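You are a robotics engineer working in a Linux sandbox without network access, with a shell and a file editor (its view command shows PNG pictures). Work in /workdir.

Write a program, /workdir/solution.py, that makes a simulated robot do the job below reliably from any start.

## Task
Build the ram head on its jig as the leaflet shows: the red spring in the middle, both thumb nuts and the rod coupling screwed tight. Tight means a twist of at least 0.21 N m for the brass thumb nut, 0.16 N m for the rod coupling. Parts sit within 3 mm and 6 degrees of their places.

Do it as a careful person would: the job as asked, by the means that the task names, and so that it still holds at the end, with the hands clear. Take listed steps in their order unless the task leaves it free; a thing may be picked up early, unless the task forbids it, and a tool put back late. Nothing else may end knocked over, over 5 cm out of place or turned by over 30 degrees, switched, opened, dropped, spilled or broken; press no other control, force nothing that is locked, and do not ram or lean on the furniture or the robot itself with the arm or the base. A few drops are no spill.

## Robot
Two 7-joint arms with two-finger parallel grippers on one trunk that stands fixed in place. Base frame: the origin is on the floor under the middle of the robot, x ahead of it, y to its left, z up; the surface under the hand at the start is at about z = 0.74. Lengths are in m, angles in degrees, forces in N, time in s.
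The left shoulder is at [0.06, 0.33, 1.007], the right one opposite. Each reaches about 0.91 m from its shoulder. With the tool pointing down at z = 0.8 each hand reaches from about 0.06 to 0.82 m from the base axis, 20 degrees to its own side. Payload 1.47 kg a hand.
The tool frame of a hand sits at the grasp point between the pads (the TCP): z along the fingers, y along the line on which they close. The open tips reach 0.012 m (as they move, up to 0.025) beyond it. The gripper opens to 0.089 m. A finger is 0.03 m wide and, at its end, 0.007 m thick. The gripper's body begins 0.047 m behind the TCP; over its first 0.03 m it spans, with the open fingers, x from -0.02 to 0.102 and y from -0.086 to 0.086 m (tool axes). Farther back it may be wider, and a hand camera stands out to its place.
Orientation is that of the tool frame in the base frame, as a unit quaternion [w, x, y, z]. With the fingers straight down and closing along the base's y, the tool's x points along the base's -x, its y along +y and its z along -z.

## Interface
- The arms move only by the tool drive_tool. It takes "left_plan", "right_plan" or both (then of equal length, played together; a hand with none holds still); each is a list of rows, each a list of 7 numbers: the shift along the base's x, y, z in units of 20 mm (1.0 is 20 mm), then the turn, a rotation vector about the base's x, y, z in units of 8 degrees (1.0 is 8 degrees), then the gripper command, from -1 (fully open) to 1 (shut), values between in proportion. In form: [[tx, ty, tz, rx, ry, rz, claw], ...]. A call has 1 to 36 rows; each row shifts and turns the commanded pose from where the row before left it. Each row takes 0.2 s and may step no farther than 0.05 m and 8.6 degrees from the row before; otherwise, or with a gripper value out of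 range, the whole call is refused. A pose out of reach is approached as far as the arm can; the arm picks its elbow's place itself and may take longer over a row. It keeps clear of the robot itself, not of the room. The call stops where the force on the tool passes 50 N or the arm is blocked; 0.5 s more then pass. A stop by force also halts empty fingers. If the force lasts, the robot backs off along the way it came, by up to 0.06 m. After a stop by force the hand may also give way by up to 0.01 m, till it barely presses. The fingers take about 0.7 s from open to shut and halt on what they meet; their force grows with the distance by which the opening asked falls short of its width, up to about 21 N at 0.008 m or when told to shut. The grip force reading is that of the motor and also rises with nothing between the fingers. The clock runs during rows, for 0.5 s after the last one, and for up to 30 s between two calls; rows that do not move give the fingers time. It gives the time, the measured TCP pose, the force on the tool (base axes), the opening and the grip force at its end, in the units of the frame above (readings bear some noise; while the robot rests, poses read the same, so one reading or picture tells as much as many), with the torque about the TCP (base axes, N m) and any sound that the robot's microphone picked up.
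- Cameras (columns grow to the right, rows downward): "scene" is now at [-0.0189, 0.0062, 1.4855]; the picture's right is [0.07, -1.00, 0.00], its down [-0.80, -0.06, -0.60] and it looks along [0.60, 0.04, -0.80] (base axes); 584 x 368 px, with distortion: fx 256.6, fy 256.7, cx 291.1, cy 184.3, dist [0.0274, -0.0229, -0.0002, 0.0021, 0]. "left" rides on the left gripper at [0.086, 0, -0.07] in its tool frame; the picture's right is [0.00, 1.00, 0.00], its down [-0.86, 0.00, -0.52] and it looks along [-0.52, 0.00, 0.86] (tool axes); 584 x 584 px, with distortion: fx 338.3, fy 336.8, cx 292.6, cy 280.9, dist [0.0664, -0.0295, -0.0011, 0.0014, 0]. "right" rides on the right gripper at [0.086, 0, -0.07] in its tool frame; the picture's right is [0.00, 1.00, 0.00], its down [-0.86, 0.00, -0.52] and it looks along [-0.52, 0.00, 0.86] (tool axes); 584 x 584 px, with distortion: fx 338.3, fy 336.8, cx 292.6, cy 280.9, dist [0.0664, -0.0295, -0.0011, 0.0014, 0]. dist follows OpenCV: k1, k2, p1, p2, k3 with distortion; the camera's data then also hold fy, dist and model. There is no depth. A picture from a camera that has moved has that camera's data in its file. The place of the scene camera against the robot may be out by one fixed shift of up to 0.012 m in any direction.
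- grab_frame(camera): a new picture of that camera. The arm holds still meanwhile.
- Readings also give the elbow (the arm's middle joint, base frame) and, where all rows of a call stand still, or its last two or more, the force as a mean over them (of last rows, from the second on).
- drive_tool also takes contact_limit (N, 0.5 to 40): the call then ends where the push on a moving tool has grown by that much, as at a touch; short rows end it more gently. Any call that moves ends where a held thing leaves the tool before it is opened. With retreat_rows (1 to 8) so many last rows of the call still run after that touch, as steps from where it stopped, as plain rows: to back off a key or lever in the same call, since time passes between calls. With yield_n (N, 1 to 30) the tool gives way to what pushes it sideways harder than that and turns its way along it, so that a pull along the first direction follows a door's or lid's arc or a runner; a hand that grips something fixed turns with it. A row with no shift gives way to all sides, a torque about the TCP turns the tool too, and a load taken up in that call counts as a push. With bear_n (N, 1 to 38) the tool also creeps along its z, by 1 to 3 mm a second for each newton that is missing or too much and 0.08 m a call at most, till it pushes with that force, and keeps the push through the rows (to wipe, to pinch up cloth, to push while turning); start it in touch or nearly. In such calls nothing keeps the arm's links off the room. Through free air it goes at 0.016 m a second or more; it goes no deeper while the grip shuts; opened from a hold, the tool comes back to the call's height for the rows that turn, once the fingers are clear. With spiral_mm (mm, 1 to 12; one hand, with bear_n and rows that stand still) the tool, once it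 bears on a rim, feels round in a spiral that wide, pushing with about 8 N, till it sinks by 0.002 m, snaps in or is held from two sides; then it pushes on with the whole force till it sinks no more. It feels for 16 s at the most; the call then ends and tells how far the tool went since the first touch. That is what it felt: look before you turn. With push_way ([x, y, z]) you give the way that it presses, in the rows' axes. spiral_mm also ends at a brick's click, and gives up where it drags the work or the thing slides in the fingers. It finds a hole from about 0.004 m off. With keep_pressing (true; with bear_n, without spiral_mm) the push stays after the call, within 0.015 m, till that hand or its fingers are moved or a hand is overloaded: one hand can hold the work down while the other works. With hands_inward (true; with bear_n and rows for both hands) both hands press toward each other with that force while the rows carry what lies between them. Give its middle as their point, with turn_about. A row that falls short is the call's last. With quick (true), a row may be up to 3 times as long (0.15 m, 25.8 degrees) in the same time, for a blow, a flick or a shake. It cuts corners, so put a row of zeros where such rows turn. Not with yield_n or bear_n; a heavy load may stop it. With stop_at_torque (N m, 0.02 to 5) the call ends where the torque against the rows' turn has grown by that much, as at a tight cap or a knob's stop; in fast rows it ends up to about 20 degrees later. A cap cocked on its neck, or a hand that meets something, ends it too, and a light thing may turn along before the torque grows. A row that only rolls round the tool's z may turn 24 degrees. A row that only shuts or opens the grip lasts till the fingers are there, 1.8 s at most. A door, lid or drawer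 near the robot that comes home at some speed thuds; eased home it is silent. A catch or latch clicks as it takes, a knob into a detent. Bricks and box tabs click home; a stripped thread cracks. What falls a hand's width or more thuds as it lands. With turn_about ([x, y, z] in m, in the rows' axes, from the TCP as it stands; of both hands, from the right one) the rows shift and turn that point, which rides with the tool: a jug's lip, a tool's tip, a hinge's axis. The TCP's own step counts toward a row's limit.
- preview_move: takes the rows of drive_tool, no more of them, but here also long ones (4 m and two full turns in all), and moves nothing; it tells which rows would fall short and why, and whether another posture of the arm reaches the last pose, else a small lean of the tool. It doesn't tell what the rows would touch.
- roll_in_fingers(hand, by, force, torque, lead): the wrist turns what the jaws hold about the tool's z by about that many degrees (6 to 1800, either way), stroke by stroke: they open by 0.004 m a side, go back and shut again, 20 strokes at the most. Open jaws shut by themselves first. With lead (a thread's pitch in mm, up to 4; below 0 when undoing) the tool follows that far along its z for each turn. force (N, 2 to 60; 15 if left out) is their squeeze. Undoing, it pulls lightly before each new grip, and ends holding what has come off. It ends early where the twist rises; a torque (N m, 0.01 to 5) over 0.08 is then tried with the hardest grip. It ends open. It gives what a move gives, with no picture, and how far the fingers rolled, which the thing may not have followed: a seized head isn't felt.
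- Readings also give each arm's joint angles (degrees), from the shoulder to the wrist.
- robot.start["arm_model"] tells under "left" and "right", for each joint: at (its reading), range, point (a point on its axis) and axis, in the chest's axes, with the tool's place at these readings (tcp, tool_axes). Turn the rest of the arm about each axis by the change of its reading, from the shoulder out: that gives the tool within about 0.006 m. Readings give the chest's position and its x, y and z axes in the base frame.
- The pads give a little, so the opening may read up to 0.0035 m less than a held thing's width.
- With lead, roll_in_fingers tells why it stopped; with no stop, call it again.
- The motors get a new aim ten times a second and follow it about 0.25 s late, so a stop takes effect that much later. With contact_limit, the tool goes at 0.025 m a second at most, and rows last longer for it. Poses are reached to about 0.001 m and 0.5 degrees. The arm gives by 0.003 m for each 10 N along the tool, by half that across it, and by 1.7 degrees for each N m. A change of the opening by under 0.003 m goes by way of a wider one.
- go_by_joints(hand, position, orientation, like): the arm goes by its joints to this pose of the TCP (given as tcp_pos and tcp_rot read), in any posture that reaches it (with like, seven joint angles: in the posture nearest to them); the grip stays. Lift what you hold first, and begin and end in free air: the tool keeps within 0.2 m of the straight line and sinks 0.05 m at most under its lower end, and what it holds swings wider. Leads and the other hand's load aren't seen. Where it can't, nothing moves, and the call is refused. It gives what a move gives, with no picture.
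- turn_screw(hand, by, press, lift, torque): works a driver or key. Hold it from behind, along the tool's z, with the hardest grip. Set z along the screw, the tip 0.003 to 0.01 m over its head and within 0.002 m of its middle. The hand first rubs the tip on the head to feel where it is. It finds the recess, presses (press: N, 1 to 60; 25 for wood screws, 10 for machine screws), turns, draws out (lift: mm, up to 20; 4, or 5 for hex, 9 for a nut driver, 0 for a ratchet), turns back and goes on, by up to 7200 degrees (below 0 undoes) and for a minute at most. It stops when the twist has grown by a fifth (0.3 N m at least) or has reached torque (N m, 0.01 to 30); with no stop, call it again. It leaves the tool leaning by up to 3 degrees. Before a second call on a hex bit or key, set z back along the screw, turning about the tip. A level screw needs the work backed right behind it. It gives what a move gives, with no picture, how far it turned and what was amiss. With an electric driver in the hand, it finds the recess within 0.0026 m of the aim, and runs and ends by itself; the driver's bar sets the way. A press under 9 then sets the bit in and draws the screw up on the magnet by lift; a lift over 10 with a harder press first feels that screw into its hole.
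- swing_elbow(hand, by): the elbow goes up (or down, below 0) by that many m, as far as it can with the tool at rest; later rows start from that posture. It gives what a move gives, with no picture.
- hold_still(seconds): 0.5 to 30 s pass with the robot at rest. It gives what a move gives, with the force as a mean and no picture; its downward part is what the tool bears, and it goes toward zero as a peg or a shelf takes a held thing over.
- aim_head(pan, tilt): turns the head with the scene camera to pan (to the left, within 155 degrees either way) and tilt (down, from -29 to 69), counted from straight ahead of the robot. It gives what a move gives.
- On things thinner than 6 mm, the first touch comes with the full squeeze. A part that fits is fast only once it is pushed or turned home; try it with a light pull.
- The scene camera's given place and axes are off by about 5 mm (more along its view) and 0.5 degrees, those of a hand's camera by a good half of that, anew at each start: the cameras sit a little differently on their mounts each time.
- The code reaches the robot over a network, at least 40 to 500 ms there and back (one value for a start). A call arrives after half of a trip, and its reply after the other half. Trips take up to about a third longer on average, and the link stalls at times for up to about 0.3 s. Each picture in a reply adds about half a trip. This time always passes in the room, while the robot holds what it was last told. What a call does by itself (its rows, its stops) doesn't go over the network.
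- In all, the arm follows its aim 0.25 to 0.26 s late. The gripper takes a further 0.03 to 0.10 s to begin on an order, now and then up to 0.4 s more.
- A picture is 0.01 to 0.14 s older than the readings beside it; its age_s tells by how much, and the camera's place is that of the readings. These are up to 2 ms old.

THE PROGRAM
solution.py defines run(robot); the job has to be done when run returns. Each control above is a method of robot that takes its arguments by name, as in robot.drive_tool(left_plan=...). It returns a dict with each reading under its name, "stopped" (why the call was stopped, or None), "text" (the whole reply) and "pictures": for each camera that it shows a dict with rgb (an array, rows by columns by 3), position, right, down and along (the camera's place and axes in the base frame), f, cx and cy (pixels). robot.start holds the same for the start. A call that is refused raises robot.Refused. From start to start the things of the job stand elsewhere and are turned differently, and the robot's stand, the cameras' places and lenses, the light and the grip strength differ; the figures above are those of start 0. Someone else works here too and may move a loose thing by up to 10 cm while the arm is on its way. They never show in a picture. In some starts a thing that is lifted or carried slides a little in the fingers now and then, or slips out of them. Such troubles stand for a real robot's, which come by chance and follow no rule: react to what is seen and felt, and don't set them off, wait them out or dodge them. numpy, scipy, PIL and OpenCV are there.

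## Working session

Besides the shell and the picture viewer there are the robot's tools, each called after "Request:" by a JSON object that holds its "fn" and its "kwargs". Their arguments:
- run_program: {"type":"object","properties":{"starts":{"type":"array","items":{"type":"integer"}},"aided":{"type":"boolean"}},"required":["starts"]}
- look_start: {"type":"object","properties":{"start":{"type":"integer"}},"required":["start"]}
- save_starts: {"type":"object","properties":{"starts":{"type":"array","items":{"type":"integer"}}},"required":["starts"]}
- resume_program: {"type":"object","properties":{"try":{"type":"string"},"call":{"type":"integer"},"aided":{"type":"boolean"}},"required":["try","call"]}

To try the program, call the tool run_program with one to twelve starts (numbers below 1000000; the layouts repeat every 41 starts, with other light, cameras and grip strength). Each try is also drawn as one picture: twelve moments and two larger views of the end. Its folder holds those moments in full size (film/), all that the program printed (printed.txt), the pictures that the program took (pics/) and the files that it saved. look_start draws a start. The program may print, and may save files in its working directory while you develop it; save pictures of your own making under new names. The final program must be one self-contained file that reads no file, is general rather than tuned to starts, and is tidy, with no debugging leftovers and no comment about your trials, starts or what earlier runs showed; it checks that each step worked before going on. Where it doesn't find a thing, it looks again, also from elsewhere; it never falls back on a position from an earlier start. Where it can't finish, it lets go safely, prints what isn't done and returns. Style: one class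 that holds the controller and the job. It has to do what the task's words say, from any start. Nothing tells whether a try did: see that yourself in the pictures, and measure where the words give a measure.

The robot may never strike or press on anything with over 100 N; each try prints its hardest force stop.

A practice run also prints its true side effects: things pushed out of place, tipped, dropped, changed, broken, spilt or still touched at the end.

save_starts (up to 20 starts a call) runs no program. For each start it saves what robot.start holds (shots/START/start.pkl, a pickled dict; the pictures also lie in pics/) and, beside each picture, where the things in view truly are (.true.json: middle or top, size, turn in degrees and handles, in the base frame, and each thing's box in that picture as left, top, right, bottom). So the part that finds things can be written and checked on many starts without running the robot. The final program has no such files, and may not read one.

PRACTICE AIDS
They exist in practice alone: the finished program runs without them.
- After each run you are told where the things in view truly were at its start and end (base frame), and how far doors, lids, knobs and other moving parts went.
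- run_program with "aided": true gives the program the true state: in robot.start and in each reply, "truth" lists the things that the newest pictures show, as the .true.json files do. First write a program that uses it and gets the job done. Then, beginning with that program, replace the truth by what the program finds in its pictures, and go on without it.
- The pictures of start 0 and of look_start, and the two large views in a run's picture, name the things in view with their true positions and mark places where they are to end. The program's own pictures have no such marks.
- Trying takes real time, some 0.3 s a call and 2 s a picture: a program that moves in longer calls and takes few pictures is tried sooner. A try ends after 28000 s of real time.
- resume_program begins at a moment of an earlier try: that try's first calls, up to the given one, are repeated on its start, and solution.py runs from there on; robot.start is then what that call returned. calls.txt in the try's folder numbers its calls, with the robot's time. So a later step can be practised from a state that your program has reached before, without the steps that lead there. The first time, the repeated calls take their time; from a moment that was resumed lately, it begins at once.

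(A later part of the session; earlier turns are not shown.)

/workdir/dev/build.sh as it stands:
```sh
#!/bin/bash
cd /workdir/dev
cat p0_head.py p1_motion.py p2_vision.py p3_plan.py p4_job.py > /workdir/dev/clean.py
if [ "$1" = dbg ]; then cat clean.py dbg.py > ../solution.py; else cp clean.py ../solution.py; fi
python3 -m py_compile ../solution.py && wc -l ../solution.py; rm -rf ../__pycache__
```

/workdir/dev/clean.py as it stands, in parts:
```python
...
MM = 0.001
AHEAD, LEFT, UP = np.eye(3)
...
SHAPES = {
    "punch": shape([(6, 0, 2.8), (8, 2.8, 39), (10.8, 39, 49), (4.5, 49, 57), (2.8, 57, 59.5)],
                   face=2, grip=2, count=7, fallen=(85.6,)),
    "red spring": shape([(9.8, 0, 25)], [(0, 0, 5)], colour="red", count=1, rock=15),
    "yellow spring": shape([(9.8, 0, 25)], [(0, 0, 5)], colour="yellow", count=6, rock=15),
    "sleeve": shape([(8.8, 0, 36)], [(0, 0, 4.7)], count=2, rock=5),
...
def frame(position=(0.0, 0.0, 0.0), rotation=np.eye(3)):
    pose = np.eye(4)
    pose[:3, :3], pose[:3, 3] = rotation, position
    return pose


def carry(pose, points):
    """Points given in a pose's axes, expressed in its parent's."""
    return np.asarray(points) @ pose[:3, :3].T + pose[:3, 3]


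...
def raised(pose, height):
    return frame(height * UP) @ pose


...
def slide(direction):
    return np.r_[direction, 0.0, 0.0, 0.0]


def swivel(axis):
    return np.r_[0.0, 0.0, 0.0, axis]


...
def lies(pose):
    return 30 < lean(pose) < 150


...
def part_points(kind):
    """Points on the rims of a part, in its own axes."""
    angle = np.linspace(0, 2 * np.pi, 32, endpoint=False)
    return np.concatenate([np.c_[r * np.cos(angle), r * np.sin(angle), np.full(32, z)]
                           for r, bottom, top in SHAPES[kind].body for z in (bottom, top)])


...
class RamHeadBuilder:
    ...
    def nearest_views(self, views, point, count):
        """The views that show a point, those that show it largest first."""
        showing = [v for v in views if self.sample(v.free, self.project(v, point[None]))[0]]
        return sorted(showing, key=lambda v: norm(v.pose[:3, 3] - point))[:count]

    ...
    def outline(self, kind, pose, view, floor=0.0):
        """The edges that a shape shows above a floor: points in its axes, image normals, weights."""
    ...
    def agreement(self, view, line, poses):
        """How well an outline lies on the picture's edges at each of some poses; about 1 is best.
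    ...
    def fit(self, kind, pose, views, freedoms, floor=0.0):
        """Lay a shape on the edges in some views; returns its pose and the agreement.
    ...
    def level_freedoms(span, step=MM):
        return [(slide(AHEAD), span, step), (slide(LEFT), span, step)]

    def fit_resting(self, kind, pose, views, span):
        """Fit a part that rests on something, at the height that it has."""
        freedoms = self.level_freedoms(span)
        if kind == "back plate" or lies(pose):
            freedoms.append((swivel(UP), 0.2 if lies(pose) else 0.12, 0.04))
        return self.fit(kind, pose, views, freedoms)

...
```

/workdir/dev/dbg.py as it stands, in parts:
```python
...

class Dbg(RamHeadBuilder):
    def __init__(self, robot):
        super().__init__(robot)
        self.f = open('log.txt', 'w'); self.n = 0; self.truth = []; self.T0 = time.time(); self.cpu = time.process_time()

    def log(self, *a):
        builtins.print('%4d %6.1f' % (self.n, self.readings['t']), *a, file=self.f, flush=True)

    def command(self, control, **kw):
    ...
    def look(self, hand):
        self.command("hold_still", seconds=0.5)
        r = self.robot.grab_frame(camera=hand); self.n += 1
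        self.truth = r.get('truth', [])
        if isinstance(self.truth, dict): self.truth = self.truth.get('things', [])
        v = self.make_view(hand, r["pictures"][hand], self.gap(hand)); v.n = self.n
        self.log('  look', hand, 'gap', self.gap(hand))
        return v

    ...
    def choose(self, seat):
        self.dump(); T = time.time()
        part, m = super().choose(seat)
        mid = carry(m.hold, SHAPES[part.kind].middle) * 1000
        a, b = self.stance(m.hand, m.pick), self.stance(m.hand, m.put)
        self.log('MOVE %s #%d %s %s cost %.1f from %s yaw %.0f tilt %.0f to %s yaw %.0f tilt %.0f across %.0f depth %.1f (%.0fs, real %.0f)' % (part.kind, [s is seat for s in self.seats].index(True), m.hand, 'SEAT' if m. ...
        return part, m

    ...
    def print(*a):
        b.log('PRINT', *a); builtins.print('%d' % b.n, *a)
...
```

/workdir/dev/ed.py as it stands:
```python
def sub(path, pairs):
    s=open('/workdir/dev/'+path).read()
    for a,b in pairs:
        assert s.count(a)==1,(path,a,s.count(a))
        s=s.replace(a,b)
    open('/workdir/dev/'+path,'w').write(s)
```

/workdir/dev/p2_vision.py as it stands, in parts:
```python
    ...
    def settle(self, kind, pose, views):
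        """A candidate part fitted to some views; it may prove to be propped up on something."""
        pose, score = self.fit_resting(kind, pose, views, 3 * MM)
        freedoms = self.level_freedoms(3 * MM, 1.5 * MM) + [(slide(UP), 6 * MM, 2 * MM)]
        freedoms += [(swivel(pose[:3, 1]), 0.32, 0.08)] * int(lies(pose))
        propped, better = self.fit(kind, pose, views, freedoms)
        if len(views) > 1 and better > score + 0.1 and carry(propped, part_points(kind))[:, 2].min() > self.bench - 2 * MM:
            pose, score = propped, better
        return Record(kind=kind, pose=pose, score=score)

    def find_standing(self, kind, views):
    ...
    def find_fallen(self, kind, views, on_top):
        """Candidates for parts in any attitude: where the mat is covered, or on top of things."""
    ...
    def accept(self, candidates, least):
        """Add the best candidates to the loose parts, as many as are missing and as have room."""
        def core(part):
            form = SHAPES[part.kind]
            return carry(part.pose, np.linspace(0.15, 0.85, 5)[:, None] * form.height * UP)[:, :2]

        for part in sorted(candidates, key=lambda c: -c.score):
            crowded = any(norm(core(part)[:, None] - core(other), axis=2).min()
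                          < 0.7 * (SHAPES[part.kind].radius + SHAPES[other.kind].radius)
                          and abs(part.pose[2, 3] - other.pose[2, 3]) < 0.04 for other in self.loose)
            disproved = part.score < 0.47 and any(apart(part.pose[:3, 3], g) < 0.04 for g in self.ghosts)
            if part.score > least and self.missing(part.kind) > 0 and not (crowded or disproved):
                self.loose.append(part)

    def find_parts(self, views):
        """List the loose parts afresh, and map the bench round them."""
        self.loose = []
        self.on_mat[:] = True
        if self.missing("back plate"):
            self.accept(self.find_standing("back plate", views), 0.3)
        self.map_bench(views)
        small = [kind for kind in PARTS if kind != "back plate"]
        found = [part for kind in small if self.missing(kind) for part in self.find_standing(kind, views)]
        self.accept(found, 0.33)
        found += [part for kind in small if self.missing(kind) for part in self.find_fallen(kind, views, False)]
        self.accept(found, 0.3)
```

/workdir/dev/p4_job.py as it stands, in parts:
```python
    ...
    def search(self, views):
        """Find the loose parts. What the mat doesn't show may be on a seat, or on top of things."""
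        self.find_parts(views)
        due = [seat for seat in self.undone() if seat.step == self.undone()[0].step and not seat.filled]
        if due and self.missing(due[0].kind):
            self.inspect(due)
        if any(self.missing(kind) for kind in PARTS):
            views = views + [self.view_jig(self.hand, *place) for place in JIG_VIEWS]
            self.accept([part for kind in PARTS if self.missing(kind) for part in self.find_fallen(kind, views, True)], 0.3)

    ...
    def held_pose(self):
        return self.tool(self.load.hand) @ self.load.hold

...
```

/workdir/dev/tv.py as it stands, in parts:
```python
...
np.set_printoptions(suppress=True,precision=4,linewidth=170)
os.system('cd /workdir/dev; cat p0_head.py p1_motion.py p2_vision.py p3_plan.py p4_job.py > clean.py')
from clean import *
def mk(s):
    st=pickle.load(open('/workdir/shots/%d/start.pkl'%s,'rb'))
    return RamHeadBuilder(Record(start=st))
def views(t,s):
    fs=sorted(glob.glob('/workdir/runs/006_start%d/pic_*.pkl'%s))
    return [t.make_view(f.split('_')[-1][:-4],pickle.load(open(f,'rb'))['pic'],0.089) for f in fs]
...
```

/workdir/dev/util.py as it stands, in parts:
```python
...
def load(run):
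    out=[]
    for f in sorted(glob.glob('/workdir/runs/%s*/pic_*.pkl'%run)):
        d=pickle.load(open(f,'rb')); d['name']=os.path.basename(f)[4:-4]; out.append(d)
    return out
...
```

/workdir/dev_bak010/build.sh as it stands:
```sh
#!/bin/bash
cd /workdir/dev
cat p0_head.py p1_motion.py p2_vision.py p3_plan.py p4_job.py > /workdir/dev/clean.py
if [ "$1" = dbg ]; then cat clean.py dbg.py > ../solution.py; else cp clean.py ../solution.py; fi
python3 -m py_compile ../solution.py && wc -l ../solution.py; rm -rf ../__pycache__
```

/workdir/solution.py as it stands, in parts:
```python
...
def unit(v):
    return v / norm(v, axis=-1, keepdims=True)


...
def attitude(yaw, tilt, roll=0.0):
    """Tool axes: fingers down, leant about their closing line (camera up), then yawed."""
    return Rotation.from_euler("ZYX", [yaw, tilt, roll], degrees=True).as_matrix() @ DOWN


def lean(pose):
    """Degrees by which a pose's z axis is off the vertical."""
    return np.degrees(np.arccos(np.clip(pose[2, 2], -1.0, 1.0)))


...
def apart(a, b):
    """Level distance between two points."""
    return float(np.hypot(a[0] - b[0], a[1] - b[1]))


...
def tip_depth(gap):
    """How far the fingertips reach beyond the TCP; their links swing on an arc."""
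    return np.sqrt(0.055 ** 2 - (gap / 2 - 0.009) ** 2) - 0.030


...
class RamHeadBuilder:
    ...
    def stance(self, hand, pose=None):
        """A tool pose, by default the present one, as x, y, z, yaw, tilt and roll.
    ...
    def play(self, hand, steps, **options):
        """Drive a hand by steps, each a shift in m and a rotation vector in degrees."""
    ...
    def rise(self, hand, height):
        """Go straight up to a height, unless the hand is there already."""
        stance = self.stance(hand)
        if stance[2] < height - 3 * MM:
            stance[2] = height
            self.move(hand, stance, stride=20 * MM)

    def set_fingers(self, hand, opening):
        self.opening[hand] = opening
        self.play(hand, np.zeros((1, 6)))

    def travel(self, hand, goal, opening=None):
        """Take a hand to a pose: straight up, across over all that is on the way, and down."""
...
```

View /tmp/m.png

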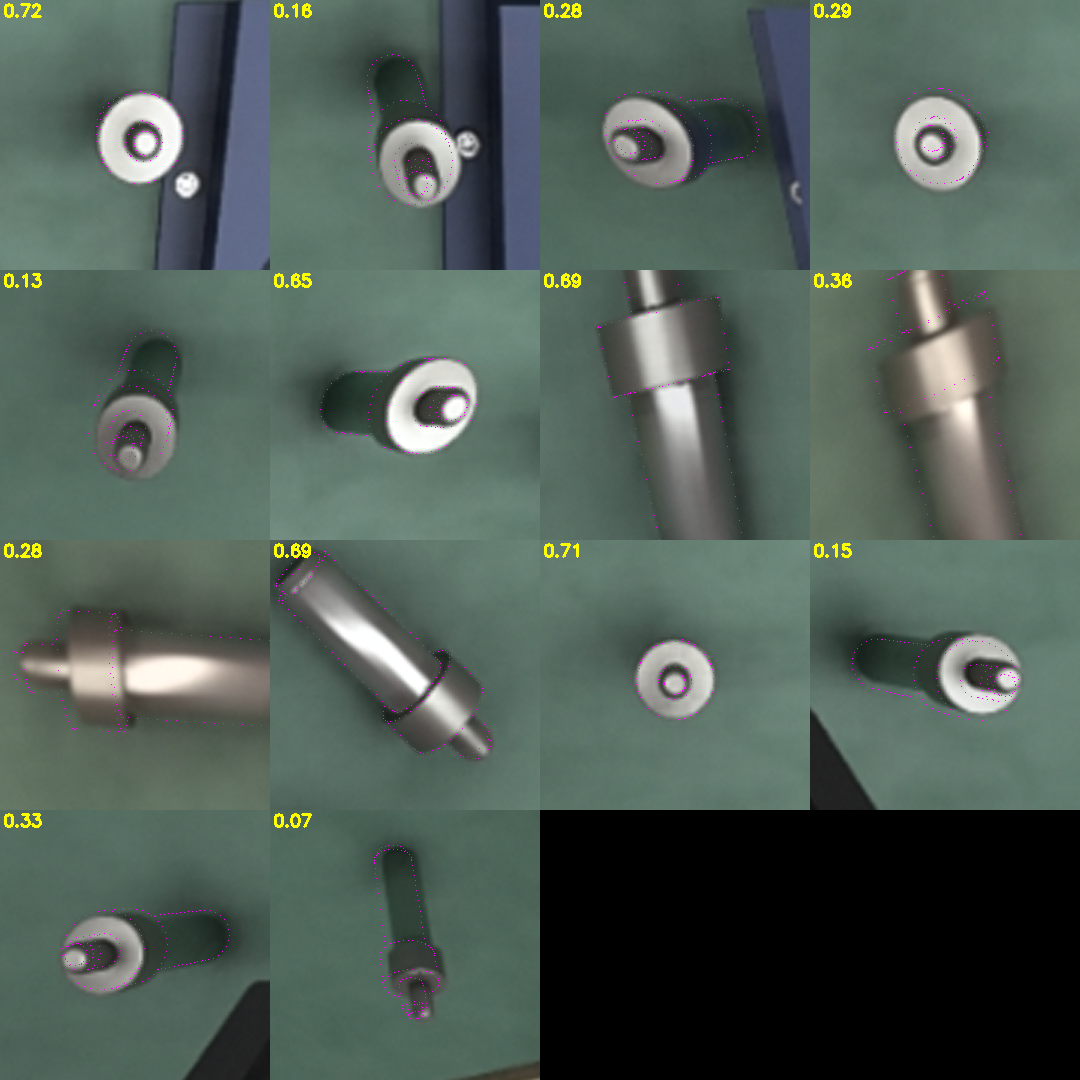

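```bash
cd /workdir/dev; cat > b5.py <<'E'
from tv import *
for s in (2,7,8,14,15,18):
    t=mk(s); t.__dict__.update(pickle.load(open('/tmp/state%d.pkl'%s,'rb'))); V=views(t,s)
    out=[]
    for p in t.loose:
        if p.kind not in ('punch','back plate','coupling'): continue
        near=t.nearest_views(V,carry(p.pose,SHAPES[p.kind].face[2]*UP),4)
        pose=raised(p.pose,t.bench-carry(p.pose,part_points(p.kind))[:,2].min())
        pose,score=t.fit_resting(p.kind,pose,near,3*MM)
        fr=t.level_freedoms(3*MM,1.5*MM)+[(slide(UP),6*MM,2*MM)]+[(swivel(pose[:3,1]),.32,.08)]*int(lies(pose))
        q,b=t.fit(p.kind,pose,near,fr)
        sh=np.array([frame([x,y,0])@pose for x in (-1.5*MM,-.75*MM,0,.75*MM,1.5*MM) for y in (-1.5*MM,-.75*MM,0,.75*MM,1.5*MM)])
        loose=np.mean([t.agreement(v,t.outline(p.kind,pose,v),sh).max() for v in near])
        out.append('%s%s %.2f/%.2f/%.2f h%.1f'%(p.kind[:2],'L'*int(lies(pose)),score,b,loose,(carry(q,part_points(p.kind))[:,2].min()-t.bench)*1000))
    print(s,' | '.join(out))
E
python3 b5.py
```

```text
2 ba 0.65/0.66/0.65 h0.6 | pu 0.59/0.62/0.61 h0.8 | pu 0.51/0.51/0.68 h-0.2 | pu 0.50/0.55/0.57 h1.0 | pu 0.50/0.50/0.61 h-0.1 | pu 0.48/0.48/0.59 h-0.0 | co 0.46/0.48/0.47 h0.9 | pu 0.40/0.42/0.42 h1.4 | puL 0.65/0.64/0.71 h-0.4
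7 ba 0.55/0.67/0.66 h-1.6 | pu 0.65/0.67/0.63 h-1.0 | pu 0.63/0.63/0.61 h0.0 | pu 0.54/0.59/0.57 h-1.5 | co 0.53/0.56/0.51 h-0.7 | pu 0.53/0.53/0.57 h-0.1 | pu 0.51/0.53/0.55 h-0.8 | pu 0.48/0.53/0.52 h-1.4 | pu 0.47/0.49/0.50 h-0.8
8 ba 0.64/0.67/0.67 h-0.7 | pu 0.60/0.61/0.60 h-0.7 | pu 0.58/0.58/0.59 h-0.3 | pu 0.56/0.63/0.59 h-1.0 | pu 0.55/0.58/0.56 h-0.8 | pu 0.55/0.56/0.56 h-0.4 | co 0.54/0.54/0.51 h-0.2 | pu 0.48/0.53/0.51 h-0.9 | pu 0.42/0.44/0.49 h-0.8
14 ba 0.54/0.60/0.64 h-1.2 | pu 0.57/0.57/0.59 h-0.2 | pu 0.56/0.57/0.62 h0.7 | pu 0.54/0.54/0.57 h0.1 | co 0.53/0.53/0.51 h-0.2 | pu 0.51/0.51/0.59 h-0.2 | pu 0.45/0.54/0.58 h-2.0 | pu 0.43/0.49/0.51 h-1.5 | puL 0.61/0.60/0.68 h-0.9
15 ba 0.61/0.61/0.65 h0.0 | pu 0.58/0.60/0.58 h0.8 | co 0.54/0.56/0.51 h0.6 | pu 0.49/0.49/0.55 h-0.1 | pu 0.49/0.49/0.60 h0.6 | pu 0.46/0.47/0.57 h-0.8 | pu 0.46/0.46/0.55 h-0.4 | pu 0.45/0.48/0.53 h-1.1 | puL 0.65/0.68/0.71 h-1.0
18 ba 0.52/0.54/0.58 h1.0 | co 0.51/0.52/0.51 h0.4 | pu 0.46/0.46/0.50 h-0.2 | pu 0.46/0.46/0.56 h-0.3 | pu 0.40/0.41/0.52 h0.8 | pu 0.39/0.41/0.60 h1.1 | pu 0.35/0.36/0.56 h-0.2 | puL 0.49/0.50/0.58 h-0.8 | pu 0.32/0.32/0.56 h-0.6
```

```bash
cd /workdir/dev; cat > e6.py <<'E'
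from ed import sub
sub('p2_vision.py',[
('''        """A candidate part fitted to some views; it may prove to be propped up on something."""''',
'''        """A candidate part fitted to some views; it may prove to be propped up on something.

        Its score lets each view be out by a millimetre or so.
        """'''),
('''        if len(views) > 1 and better > score + 0.1 and carry(propped, part_points(kind))[:, 2].min() > self.bench - 2 * MM:
            pose, score = propped, better
        return Record(kind=kind, pose=pose, score=score)
''','''        before, after = (carry(option, part_points(kind))[:, 2] for option in (pose, propped))
        if len(views) > 1 and better > score + 0.07 and abs(after - before).max() > 2.5 * MM:
            pose = raised(propped, max(self.bench - after.min(), 0.0))
        shifted = np.array([frame([x, y, 0.0]) @ pose for x, y in itertools.product(np.arange(-2, 3) * 0.7 * MM, repeat=2)])
        score = np.mean([self.agreement(v, self.outline(kind, pose, v), shifted).max() for v in views])
        return Record(kind=kind, pose=pose, score=float(score))
'''),
("self.accept(found, 0.33)","self.accept(found, 0.42)"),
("self.accept(found, 0.3)\n","self.accept(found, 0.36)\n"),
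("part.score < 0.47","part.score < 0.52"),
])
sub('p4_job.py',[("self.find_fallen(kind, views, True)], 0.3)","self.find_fallen(kind, views, True)], 0.33)")])
E
python3 e6.py; python3 - <<'E'
s=open('/workdir/dev/dbg.py').read()
s=s.replace("""        mid = carry(m.hold, SHAPES[part.kind].middle) * 1000
""","""        mid = carry(m.grip.hold, SHAPES[part.kind].middle) * 1000
""").replace("'SEAT' if m.target.on_jig else 'stop', m.cost","'SEAT' if m.target.on_jig else 'stop %.0f>%.0f w%.0f p%.0f' % (lean(part.pose), lean(m.target.ends[0]), m.grip.width * 1000, m.grip.play * 1000), m.cost").replace("tip_depth(SHAPES[part.kind].width)","tip_depth(m.grip.width)")
s=s.replace("""    def find_parts(self, views):
        T = time.time()
        super().find_parts(views)
""","""    def look_all(self, views):
        seen = {}
        for v in views:
            for a in getattr(v, 'truth', []):
                if a.get('tilt') or apart(a['centre'], self.jig[:3, 3]) < 0.12 and a['centre'][2] > 0.755: seen[a['name'], round(a['centre'][0], 2), round(a['centre'][1], 2)] = a
        for a in seen.values():
            if a.get('tilt', 0) > 5: self.log('   ODDTRUE', a['name'], a['centre'], 'tilt', a.get('tilt'))

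    def accept(self, candidates, least):
        n = len(self.loose); super().accept(candidates, least)
        rest = sorted((c for c in candidates if not any(c is p or (apart(c.pose[:3, 3], p.pose[:3, 3]) < 0.008 and lean(p.pose) < 1 and lean(c.pose) < 1) for p in self.loose)), key=lambda c: -c.score)
        if least < 0.4 and candidates: self.log('   cands', least, 'took', [(p.kind[:5], round(p.score, 2), round(lean(p.pose))) for p in self.loose[n:]], 'left', [(c.kind[:5], round(c.score, 2), round(lean(c.pose)), carry(c.pose, SHAPES[c.kind].height / 2 * UP).round(3).tolist()) for c in rest[:5]])

    def place(self, target, end):
        hand, kind = self.load.hand, self.load.kind
        if FORCE and target.on_jig and self.drops.get(kind, 0) > 0 and self.rng.random() < (0.3 if kind == 'punch' else 0.45 if kind == 'yellow spring' else 1):
            self.drops[kind] -= 1
            part = self.rng.choice([0.0, self.rng.uniform(0, 0.5), self.rng.uniform(0.5, 1.0)], p=[0.35, 0.35, 0.3])
            a, b = self.stance(hand), self.stance(hand, raised(end, target.lift) @ inv(self.load.hold))
            mid = a + part * (b - a); mid[2] = max(mid[2], a[2] + 0.075)
            if apart(mid, self.jig[:3, 3]) < 0.13: mid[2] = b[2]
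            if part > 0:
                self.travel(hand, frame(mid[:3], attitude(*mid[3:])))
            else:
                self.rise(hand, mid[2])
            self.log('FORCED DROP', kind, 'part %.2f' % part, 'foot', self.held_pose()[:3, 3])
            step = np.r_[0.2 * unit((b - a)[:3] * [1, 1, 0]) * self.rng.uniform(0.03, 0.15), 0, 0, 0] * (part > 0 and apart(mid, self.jig[:3, 3]) > 0.16)
            self.opening[hand] = self.load.width + 0.005
            self.play(hand, [step, step, 0 * step])
            self.set_fingers(hand, 0.0)
        super().place(target, end)

    def search(self, views):
        T = time.time()
        super().search(views)
        self.look_all(views)
""")
s=s.replace("v.n = self.n\n","v.n = self.n; v.truth = self.truth\n")
s=s.replace("self.cpu = time.process_time()","self.cpu = time.process_time()\n        self.drops = dict(FORCE); self.rng = np.random.default_rng(int(abs(sum(robot.start['right_tcp_pos'])) * 1e4) + int(robot.start['pictures']['right']['rgb'].sum() % 100000))")
s=s.replace("class Dbg","FORCE = {'punch': 1, 'red spring': 1, 'yellow spring': 1, 'sleeve': 1, 'back plate': 1, 'thumb nut': 2, 'coupling': 1}\n\n\nclass Dbg")
open('/workdir/dev/dbg.py','w').write(s)
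E
export OMP_NUM_THREADS=1; python3 tv.py 18 2 2>&1 | sed 's/np.float64//g' | cut -c1-420; ./build.sh dbg; python3 -m pyflakes ../solution.py 2>&1 | head
```

```text
   rej 0.3 [('back p', 0.17, 0, [0.926, 0.367]), ('back p', 0.15, 0, [0.938, 0.376]), ('back p', 0.11, 0, [0.938, 0.353]), ('back p', 0.1, 0, [0.955, -0.588]), ('back p', 0.04, 0, [0.957, 0.586])]
   rej 0.42 [('thumb ', 0.47, 180, [0.665, -0.343]), ('thumb ', 0.44, 180, [0.665, -0.343]), ('coupli', 0.17, 0, [0.566, 0.193])]
   rej 0.36 [('punch', 0.58, 86, [0.486, -0.097]), ('punch', 0.58, 86, [0.486, -0.097]), ('punch', 0.53, 86, [0.485, -0.096]), ('punch', 0.51, 86, [0.485, -0.096]), ('thumb ', 0.47, 180, [0.665, -0.343]), ('thumb ', 0.44, 180, [0.665, -0.343]), ('punch', 0.43, 86, [0.476, -0.095])]
18 [ 0.6103 -0.1295  0.7404] 81 s
   err mean [0.44 0.17 0.52] rms [0.93 0.5  0.62] max [1.6 1.1 0.9]
   missing {}
   accepted {'punch': [(0.63,), (0.63,), (0.58,), (0.58,), (0.56,), (0.5,), (0.58, 86)], 'red spring': [(0.79,)], 'yellow spring': [(0.82,), (0.81,), (0.81,), (0.8,), (0.8,), (0.8,)], 'sleeve': [(0.68,), (0.66,)], 'back plate': [(0.65,)], 'thumb nut': [(0.74,), (0.71,)], 'coupling': [(0.51,)]}
   rej 0.3 [('back p', 0.19, 0, [0.967, -0.635]), ('back p', 0.18, 0, [0.958, -0.628]), ('back p', 0.17, 0, [0.957, -0.656]), ('back p', 0.16, 0, [0.948, -0.683]), ('back p', 0.14, 0, [0.95, -0.648])]
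   rej 0.42 [('thumb ', 0.35, 180, [0.742, -0.208]), ('punch', 0.12, 0, [0.321, 0.098]), ('punch', 0.12, 0, [0.32, -0.079]), ('punch', 0.09, 0, [0.322, 0.608]), ('punch', 0.06, 0, [0.321, -0.1])]
   rej 0.36 [('punch', 0.68, 86, [0.653, 0.192]), ('punch', 0.68, 86, [0.653, 0.192]), ('punch', 0.67, 86, [0.653, 0.192]), ('punch', 0.67, 86, [0.653, 0.192]), ('punch', 0.39, 86, [0.653, 0.191]), ('punch', 0.39, 86, [0.653, 0.191]), ('punch', 0.39, 86, [0.654, 0.203])]
2 [0.7101 0.0704 0.7396] 78 s
   err mean [-0.09 -0.04 -0.47] rms [0.57 1.03 1.21] max [1.  1.7 4.6]
   missing {}
   accepted {'punch': [(0.67,), (0.61,), (0.61,), (0.6,), (0.57,), (0.42,), (0.68, 86)], 'red spring': [(0.83,)], 'yellow spring': [(0.83,), (0.81,), (0.81,), (0.81,), (0.8,), (0.8,)], 'sleeve': [(0.71,), (0.66,)], 'back plate': [(0.66,)], 'thumb nut': [(0.72,), (0.7,)], 'coupling': [(0.47,)]}
1666 ../solution.py
python3.13: No module named pyflakes
```

```bash
cd /workdir/dev; sed -i 's/self.accept(found, 0.42)/self.accept(found, 0.55)/' p2_vision.py; ./build.sh dbg; free -m; df -h /workdir | tail -1; cat /sys/fs/cgroup/memory.max 2>/dev/null; /usr/bin/time -v python3 tv.py 7 2>&1 | grep -E "Maximum res|^7|missing"
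```

```text
1666 ../solution.py
               total        used        free      shared  buff/cache   available
Mem:            3984         316        3486          13         401        3667
Swap:              0           0           0
/dev/vda        252G  1.8G   80G   3% /
```

Request:
{"fn": "run_program", "kwargs": {"starts": [1,3,5,7,8,18], "aided": true}}

```text
start 1: the program ran to its end; ended at 3052 s after 1373 calls; force stops 0; side effects: none; picture: runs/014_start1/film.png
truly, at the start (base frame, m): ram punch middle [0.477, 0.328, 0.77], turned 142.0 degrees; red spring middle [0.417, -0.285, 0.752], turned -110.0 degrees; ram punch middle [0.341, 0.132, 0.77], turned -116.0 degrees; yellow spring middle [0.585, -0.423, 0.752], turned -105.0 degrees; ram punch middle [0.489, -0.141, 0.77], turned -62.0 degrees; yellow spring middle [0.741, -0.097, 0.752], turned -11.0 degrees; ram punch middle [0.586, 0.394, 0.77], turned -141.0 degrees; yellow spring middle [0.451, -0.213, 0.752], turned -67.0 degrees; ram punch middle [0.434, 0.169, 0.77], turned -128.0 degrees; yellow spring middle [0.577, -0.351, 0.752], turned -66.0 degrees; ram punch middle [0.751, -0.038, 0.77], turned 167.0 degrees; yellow spring middle [0.394, -0.128, 0.752], turned -69.0 degrees; ram punch middle [0.384, -0.073, 0.77], turned -160.0 degrees; yellow spring middle [0.397, -0.236, 0.752], turned -77.0 degrees; ram back plate middle [0.719, 0.192, 0.76], turned -101.0 degrees; spacer sleeve middle [0.633, -0.362, 0.758], turned -60.0 degrees
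truly, at the end (base frame, m): red spring middle [0.611, -0.08, 0.814], turned -121.0 degrees; yellow spring middle [0.652, -0.08, 0.814], turned -65.0 degrees; yellow spring middle [0.631, -0.116, 0.814], turned -11.0 degrees; yellow spring middle [0.59, -0.116, 0.814], turned -15.0 degrees; yellow spring middle [0.631, -0.044, 0.814], turned -86.0 degrees; yellow spring middle [0.59, -0.043, 0.814], turned -19.0 degrees; yellow spring middle [0.568, -0.079, 0.814], turned -32.0 degrees; ram back plate middle [0.702, 0.037, 0.786], turned -87.0 degrees; spacer sleeve middle [0.61, -0.141, 0.81], turned 30.0 degrees; spacer sleeve middle [0.61, -0.018, 0.81], turned -116.0 degrees; brass thumb nut middle [0.598, -0.239, 0.748], turned 112.0 degrees; brass thumb nut middle [0.666, -0.212, 0.748], turned -67.0 degrees; rod coupling middle [0.678, -0.365, 0.757], turned 90.0 degrees
92 Setback: the part slipped out of the fingers
295 Setback: the part slipped out of the fingers
369 Setback: the part slipped out of the fingers
538 Setback: the part slipped out of the fingers
604 Setback: the sleeve is not where it was seen
680 Setback: the part slipped out of the fingers
745 Setback: no loose back plate was found
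808 Setback: no loose back plate was found
875 Setback: no loose back plate was found
938 Setback: no loose back plate was found
1004 Setback: no loose back plate was found
1067 Setback: no loose back plate was found
1130 Setback: no loose back plate was found
1193 Setback: no loose back plate was found
1259 Setback: no loose back plate was found
1322 Setback: no loose back plate was found
1370 Setback: the fingers met something beside the back plate
1373 Not done: back plate (not fitted), thumb nut (not fitted), thumb nut (not fitted), coupling (not fitted).

start 3: the program ran to its end; ended at 2522 s after 1056 calls; force stops 0; side effects: none; picture: runs/014_start3/film.png
truly, at the start (base frame, m): ram punch middle [0.684, 0.123, 0.77], turned -161.0 degrees; red spring middle [0.589, -0.371, 0.752], turned -58.0 degrees; ram punch middle [0.74, 0.129, 0.77], turned 64.0 degrees; yellow spring middle [0.495, -0.355, 0.752], turned -74.0 degrees; ram punch middle [0.472, 0.057, 0.77], turned -138.0 degrees; yellow spring middle [0.66, -0.199, 0.752], turned -92.0 degrees; ram punch middle [0.372, 0.001, 0.77], turned 17.0 degrees; yellow spring middle [0.551, -0.174, 0.752], turned -97.0 degrees; ram punch middle [0.408, 0.273, 0.77], turned -6.0 degrees; yellow spring middle [0.701, -0.251, 0.752], turned -93.0 degrees; ram punch middle [0.725, 0.077, 0.77], turned 148.0 degrees; yellow spring middle [0.429, -0.068, 0.752], turned -70.0 degrees; ram punch middle [0.586, 0.1, 0.77], turned -97.0 degrees; yellow spring middle [0.447, -0.197, 0.752], turned 97.0 degrees; ram back plate middle [0.732, 0.292, 0.76], turned -104.0 degrees; spacer sleeve middle [0.716, -0.023, 0.758], turned -149.0 degrees
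truly, at the end (base frame, m): ram punch middle [0.32, -0.03, 0.77], turned 69.0 degrees; red spring middle [0.589, -0.371, 0.752], turned -58.0 degrees; ram punch middle [0.74, 0.129, 0.77], turned 64.0 degrees; yellow spring middle [0.495, -0.355, 0.752], turned -74.0 degrees; ram punch middle [0.609, -0.03, 0.783], turned -144.0 degrees; yellow spring middle [0.66, -0.199, 0.752], turned -92.0 degrees; yellow spring middle [0.551, -0.174, 0.752], turned -97.0 degrees; ram punch middle [0.419, 0.049, 0.77], turned -119.0 degrees; yellow spring middle [0.701, -0.251, 0.752], turned -93.0 degrees; ram punch middle [0.725, 0.077, 0.77], turned 148.0 degrees; yellow spring middle [0.429, -0.068, 0.752], turned -70.0 degrees; ram punch middle [0.631, -0.014, 0.802], turned -137.0 degrees; yellow spring middle [0.447, -0.197, 0.752], turned 97.0 degrees; ram back plate middle [0.732, 0.292, 0.76], turned -104.0 degrees; spacer sleeve middle [0.611, -0.163, 0.758], turned -143.0 degrees; brass thumb nut middle [0.718, -0.191, 0.748], turned -122.0 degrees
111 Setback: the part slipped out of the fingers
182 Setback: the part slipped out of the fingers
262 Setback: the punch would not go down at its place
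349 Setback: the punch would not go down at its place
436 Setback: the punch would not go down at its place
523 Setback: the punch would not go down at its place
610 Setback: the punch would not go down at its place
697 Setback: the punch would not go down at its place
784 Setback: the punch would not go down at its place
871 Setback: the punch would not go down at its place
958 Setback: the punch would not go down at its place
1045 Setback: the punch would not go down at its place
1056 Not done: punch (not fitted), punch (not fitted), punch (not fitted), punch (not fitted), punch (not fitted), red spring (not fitted), yellow spring (not fitted), yellow spring (not fitted), yellow spring (not fitted), yellow spring (not fitted), yellow spring (not fitted), yellow spring (not fitted), sleeve (not fitted), sleeve (not fitted), back plate (not fitted), thumb nut (not fitted), thumb nut (not fitted), coupling (not fitted).

start 5: the program ran to its end; ended at 5168 s after 1670 calls; force stops 0; side effects: none; picture: runs/014_start5/film.png
truly, at the start (base frame, m): ram punch middle [0.813, 0.381, 0.77], turned -166.0 degrees; red spring middle [0.439, -0.153, 0.752], turned -5.0 degrees; ram punch middle [0.604, 0.203, 0.77], turned 23.0 degrees; yellow spring middle [0.543, -0.201, 0.752], turned -59.0 degrees; ram punch middle [0.525, 0.11, 0.77], turned 36.0 degrees; yellow spring middle [0.662, -0.082, 0.752], turned -119.0 degrees; ram punch middle [0.467, 0.049, 0.77], turned 39.0 degrees; yellow spring middle [0.563, -0.05, 0.752], turned -59.0 degrees; ram punch middle [0.543, 0.225, 0.774], turned -52.0 degrees; yellow spring middle [0.788, -0.123, 0.752], turned 170.0 degrees; ram punch middle [0.637, 0.546, 0.77], turned 86.0 degrees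; yellow spring middle [0.612, -0.125, 0.752], turned -58.0 degrees; ram punch middle [0.499, 0.325, 0.77], turned 105.0 degrees; yellow spring middle [0.667, -0.163, 0.752], turned -89.0 degrees; ram back plate middle [0.75, 0.237, 0.76], turned -140.0 degrees; spacer sleeve middle [0.487, 0.167, 0.758], turned 56.0 degrees
truly, at the end (base frame, m): ram back plate middle [0.66, 0.07, 0.848], turned -90.0 degrees; brass thumb nut middle [0.395, 0.023, 0.748], turned -175.0 degrees; brass thumb nut middle [0.659, 0.008, 0.843], turned 138.0 degrees; rod coupling middle [0.8, -0.194, 0.757], turned -86.0 degrees
114 Setback: the part slipped out of the fingers
277 Setback: the part slipped out of the fingers
350 Setback: the part slipped out of the fingers
521 Setback: the part slipped out of the fingers
570 Setback: the part slipped out of the fingers
664 Setback: the part slipped out of the fingers
738 Setback: the part slipped out of the fingers
783 Setback: the fingers met something beside the thumb nut
851 Setback: the part slipped out of the fingers
931 Setback: screwing the thumb nut was stopped: the grip shut on nothing
980 Setback: screwing the thumb nut was stopped: the grip shut on nothing
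1046 Setback: screwing the thumb nut was stopped: the grip shut on nothing
1096 Setback: screwing the thumb nut was stopped: the grip shut on nothing
1230 Setback: the thumb nut did not come tight
1286 Setback: screwing the thumb nut was stopped: the grip shut on nothing
1441 Setback: screwing the thumb nut was stopped: the grip shut on nothing
1536 Setback: screwing the thumb nut was stopped: the grip shut on nothing
1667 Setback: screwing the thumb nut was stopped: the grip shut on nothing
1670 Not done: thumb nut (not tight), thumb nut (not fitted), coupling (not fitted).

start 7: the program ran to its end; ended at 2354 s after 1037 calls; force stops 0; side effects: none; picture: runs/014_start7/film.png
truly, at the start (base frame, m): ram punch middle [0.457, 0.134, 0.77], turned 139.0 degrees; red spring middle [0.503, -0.281, 0.752], turned -104.0 degrees; ram punch middle [0.783, 0.317, 0.77], turned 32.0 degrees; yellow spring middle [0.73, -0.465, 0.752], turned -80.0 degrees; ram punch middle [0.61, -0.189, 0.77], turned 11.0 degrees; yellow spring middle [0.588, -0.112, 0.752], turned -99.0 degrees; ram punch middle [0.609, -0.064, 0.77], turned 49.0 degrees; yellow spring middle [0.669, -0.266, 0.752], turned -110.0 degrees; ram punch middle [0.413, 0.182, 0.77], turned 106.0 degrees; yellow spring middle [0.681, -0.361, 0.752], turned -127.0 degrees; ram punch middle [0.581, 0.019, 0.77], turned 162.0 degrees; yellow spring middle [0.548, -0.153, 0.752], turned -77.0 degrees; ram punch middle [0.73, 0.312, 0.77], turned 24.0 degrees; yellow spring middle [0.572, -0.29, 0.752], turned -168.0 degrees; ram back plate middle [0.793, 0.166, 0.76], turned -171.0 degrees; spacer sleeve middle [0.662, -0.445, 0.758], turned 48.0 degrees
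truly, at the end (base frame, m): ram punch middle [0.71, -0.079, 0.783], turned 21.0 degrees; red spring middle [0.709, -0.079, 0.814], turned -103.0 degrees; ram punch middle [0.459, 0.0, 0.77], turned -153.0 degrees; yellow spring middle [0.459, 0.0, 0.801], turned -3.0 degrees; ram punch middle [0.689, -0.044, 0.783], turned -40.0 degrees; yellow spring middle [0.588, -0.112, 0.752], turned -99.0 degrees; ram punch middle [0.668, -0.079, 0.783], turned 34.0 degrees; yellow spring middle [0.669, -0.266, 0.752], turned -110.0 degrees; ram punch middle [0.73, -0.043, 0.783], turned 30.0 degrees; yellow spring middle [0.681, -0.361, 0.752], turned -127.0 degrees; ram punch middle [0.751, -0.08, 0.783], turned 124.0 degrees; yellow spring middle [0.751, -0.079, 0.814], turned -76.0 degrees; ram punch middle [0.69, -0.115, 0.783], turned -10.0 degrees; yellow spring middle [0.572, -0.29, 0.752], turned -168.0 degrees; ram back plate middle [0.793, 0.167, 0.76], turned -171.0 degrees; spacer sleeve middle [0.662, -0.445, 0.758], turned 48.0 degrees
111 Setback: the part slipped out of the fingers
258 Setback: the fingers did not shut on the punch
334 Setback: the punch is not where it was seen
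423 Setback: the punch is not where it was seen
512 Setback: the part slipped out of the fingers
605 Setback: the part slipped out of the fingers
682 Setback: no way was found to bring a yellow spring to its seat
750 Setback: no loose punch was found
820 Setback: the punch is not where it was seen
890 Setback: the punch is not where it was seen
955 Setback: no loose punch was found
1034 Setback: the yellow spring has slid too far in the fingers
1034 Setback: there is no place to set the yellow spring down
1034 While withdrawing: there is no place to set the yellow spring down
1037 Not done: punch (not fitted), yellow spring (not fitted), yellow spring (not fitted), yellow spring (not fitted), yellow spring (not fitted), yellow spring (not fitted), sleeve (not fitted), sleeve (not fitted), back plate (not fitted), thumb nut (not fitted), thumb nut (not fitted), coupling (not fitted).

start 8: the program ran to its end; ended at 2597 s after 1213 calls; force stops 0; side effects: none; picture: runs/014_start8/film.png
truly, at the start (base frame, m): ram punch middle [0.656, 0.176, 0.77], turned -57.0 degrees; red spring middle [0.616, -0.387, 0.752], turned -172.0 degrees; ram punch middle [0.845, -0.086, 0.77], turned 108.0 degrees; yellow spring middle [0.657, -0.549, 0.752], turned -144.0 degrees; ram punch middle [0.479, 0.015, 0.77], turned -108.0 degrees; yellow spring middle [0.71, -0.235, 0.752], turned -92.0 degrees; ram punch middle [0.536, -0.034, 0.77], turned -163.0 degrees; yellow spring middle [0.6, -0.269, 0.752], turned -86.0 degrees; ram punch middle [0.647, 0.221, 0.77], turned -173.0 degrees; yellow spring middle [0.575, -0.351, 0.752], turned -77.0 degrees; ram punch middle [0.628, 0.312, 0.77], turned 105.0 degrees; yellow spring middle [0.477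, -0.205, 0.752], turned -63.0 degrees; ram punch middle [0.544, -0.081, 0.77], turned 88.0 degrees; yellow spring middle [0.424, -0.158, 0.752], turned -74.0 degrees; ram back plate middle [0.774, 0.127, 0.76], turned 78.0 degrees; spacer sleeve middle [0.401, -0.229, 0.758], turned 32.0 degrees
truly, at the end (base frame, m): ram back plate middle [0.66, -0.08, 0.848], turned 91.0 degrees; brass thumb nut middle [0.66, -0.018, 0.842], turned -3.0 degrees; brass thumb nut middle [0.66, -0.142, 0.842], turned -19.0 degrees; rod coupling middle [0.66, -0.08, 0.874], turned 159.0 degrees
92 Setback: the part slipped out of the fingers
297 Setback: the part slipped out of the fingers
362 Setback: no way was found to bring a red spring to its seat
490 Setback: the fingers did not shut on the yellow spring
545 Setback: the part slipped out of the fingers
716 Setback: the part slipped out of the fingers
809 Setback: the part slipped out of the fingers
882 Setback: the part slipped out of the fingers
936 Setback: the part slipped out of the fingers
1048 Setback: screwing the thumb nut was stopped: the grip shut on nothing
1119 Setback: the part slipped out of the fingers
1213 The ram head is built.

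start 18: the program ran to its end; ended at 4602 s after 2031 calls; force stops 0; side effects: none; picture: runs/014_start18/film.png
truly, at the start (base frame, m): ram punch middle [0.345, 0.235, 0.77], turned 175.0 degrees; red spring middle [0.415, -0.43, 0.752], turned 142.0 degrees; ram punch middle [0.556, 0.242, 0.77], turned -27.0 degrees; yellow spring middle [0.519, -0.503, 0.752], turned -81.0 degrees; ram punch middle [0.569, 0.318, 0.77], turned 21.0 degrees; yellow spring middle [0.661, -0.276, 0.752], turned -94.0 degrees; ram punch middle [0.487, -0.097, 0.75], turned 94.0 degrees; yellow spring middle [0.55, -0.303, 0.752], turned -109.0 degrees; ram punch middle [0.477, 0.132, 0.77], turned -152.0 degrees; yellow spring middle [0.658, -0.389, 0.752], turned -103.0 degrees; ram punch middle [0.451, -0.053, 0.77], turned -41.0 degrees; yellow spring middle [0.488, -0.279, 0.752], turned -83.0 degrees; ram punch middle [0.672, 0.28, 0.77], turned -14.0 degrees; yellow spring middle [0.399, -0.285, 0.752], turned -112.0 degrees; ram back plate middle [0.714, 0.087, 0.76], turned -90.0 degrees; spacer sleeve middle [0.611, -0.396, 0.758], turned -145.0 degrees
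truly, at the end (base frame, m): ram back plate middle [0.61, -0.129, 0.848], turned -90.0 degrees; brass thumb nut middle [0.61, -0.192, 0.843], turned -134.0 degrees; brass thumb nut middle [0.61, -0.068, 0.842], turned 128.0 degrees; rod coupling middle [0.63, -0.168, 0.849], turned 17.0 degrees
109 Setback: the part slipped out of the fingers
159 Setback: the part slipped out of the fingers
231 Setback: the part slipped out of the fingers
338 Setback: the part slipped out of the fingers
408 Setback: the part slipped out of the fingers
477 Setback: the part slipped out of the fingers
529 Setback: the part slipped out of the fingers
667 Setback: the part slipped out of the fingers
757 Setback: the fingers did not shut on the yellow spring
812 Setback: the part slipped out of the fingers
963 Setback: the part slipped out of the fingers
1058 Setback: the part slipped out of the fingers
1130 Setback: the part slipped out of the fingers
1185 Setback: the part slipped out of the fingers
1323 Setback: the part slipped out of the fingers
1386 Setback: no loose coupling was found
1450 Setback: no loose coupling was found
1518 Setback: the coupling is not where it was seen
1581 Setback: no loose coupling was found
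1645 Setback: no loose coupling was found
1708 Setback: no loose coupling was found
1773 Setback: no loose coupling was found
1836 Setback: no loose coupling was found
1901 Setback: no loose coupling was found
1964 Setback: no loose coupling was found
2029 Setback: no loose coupling was found
2031 Not done: coupling (not fitted).
```

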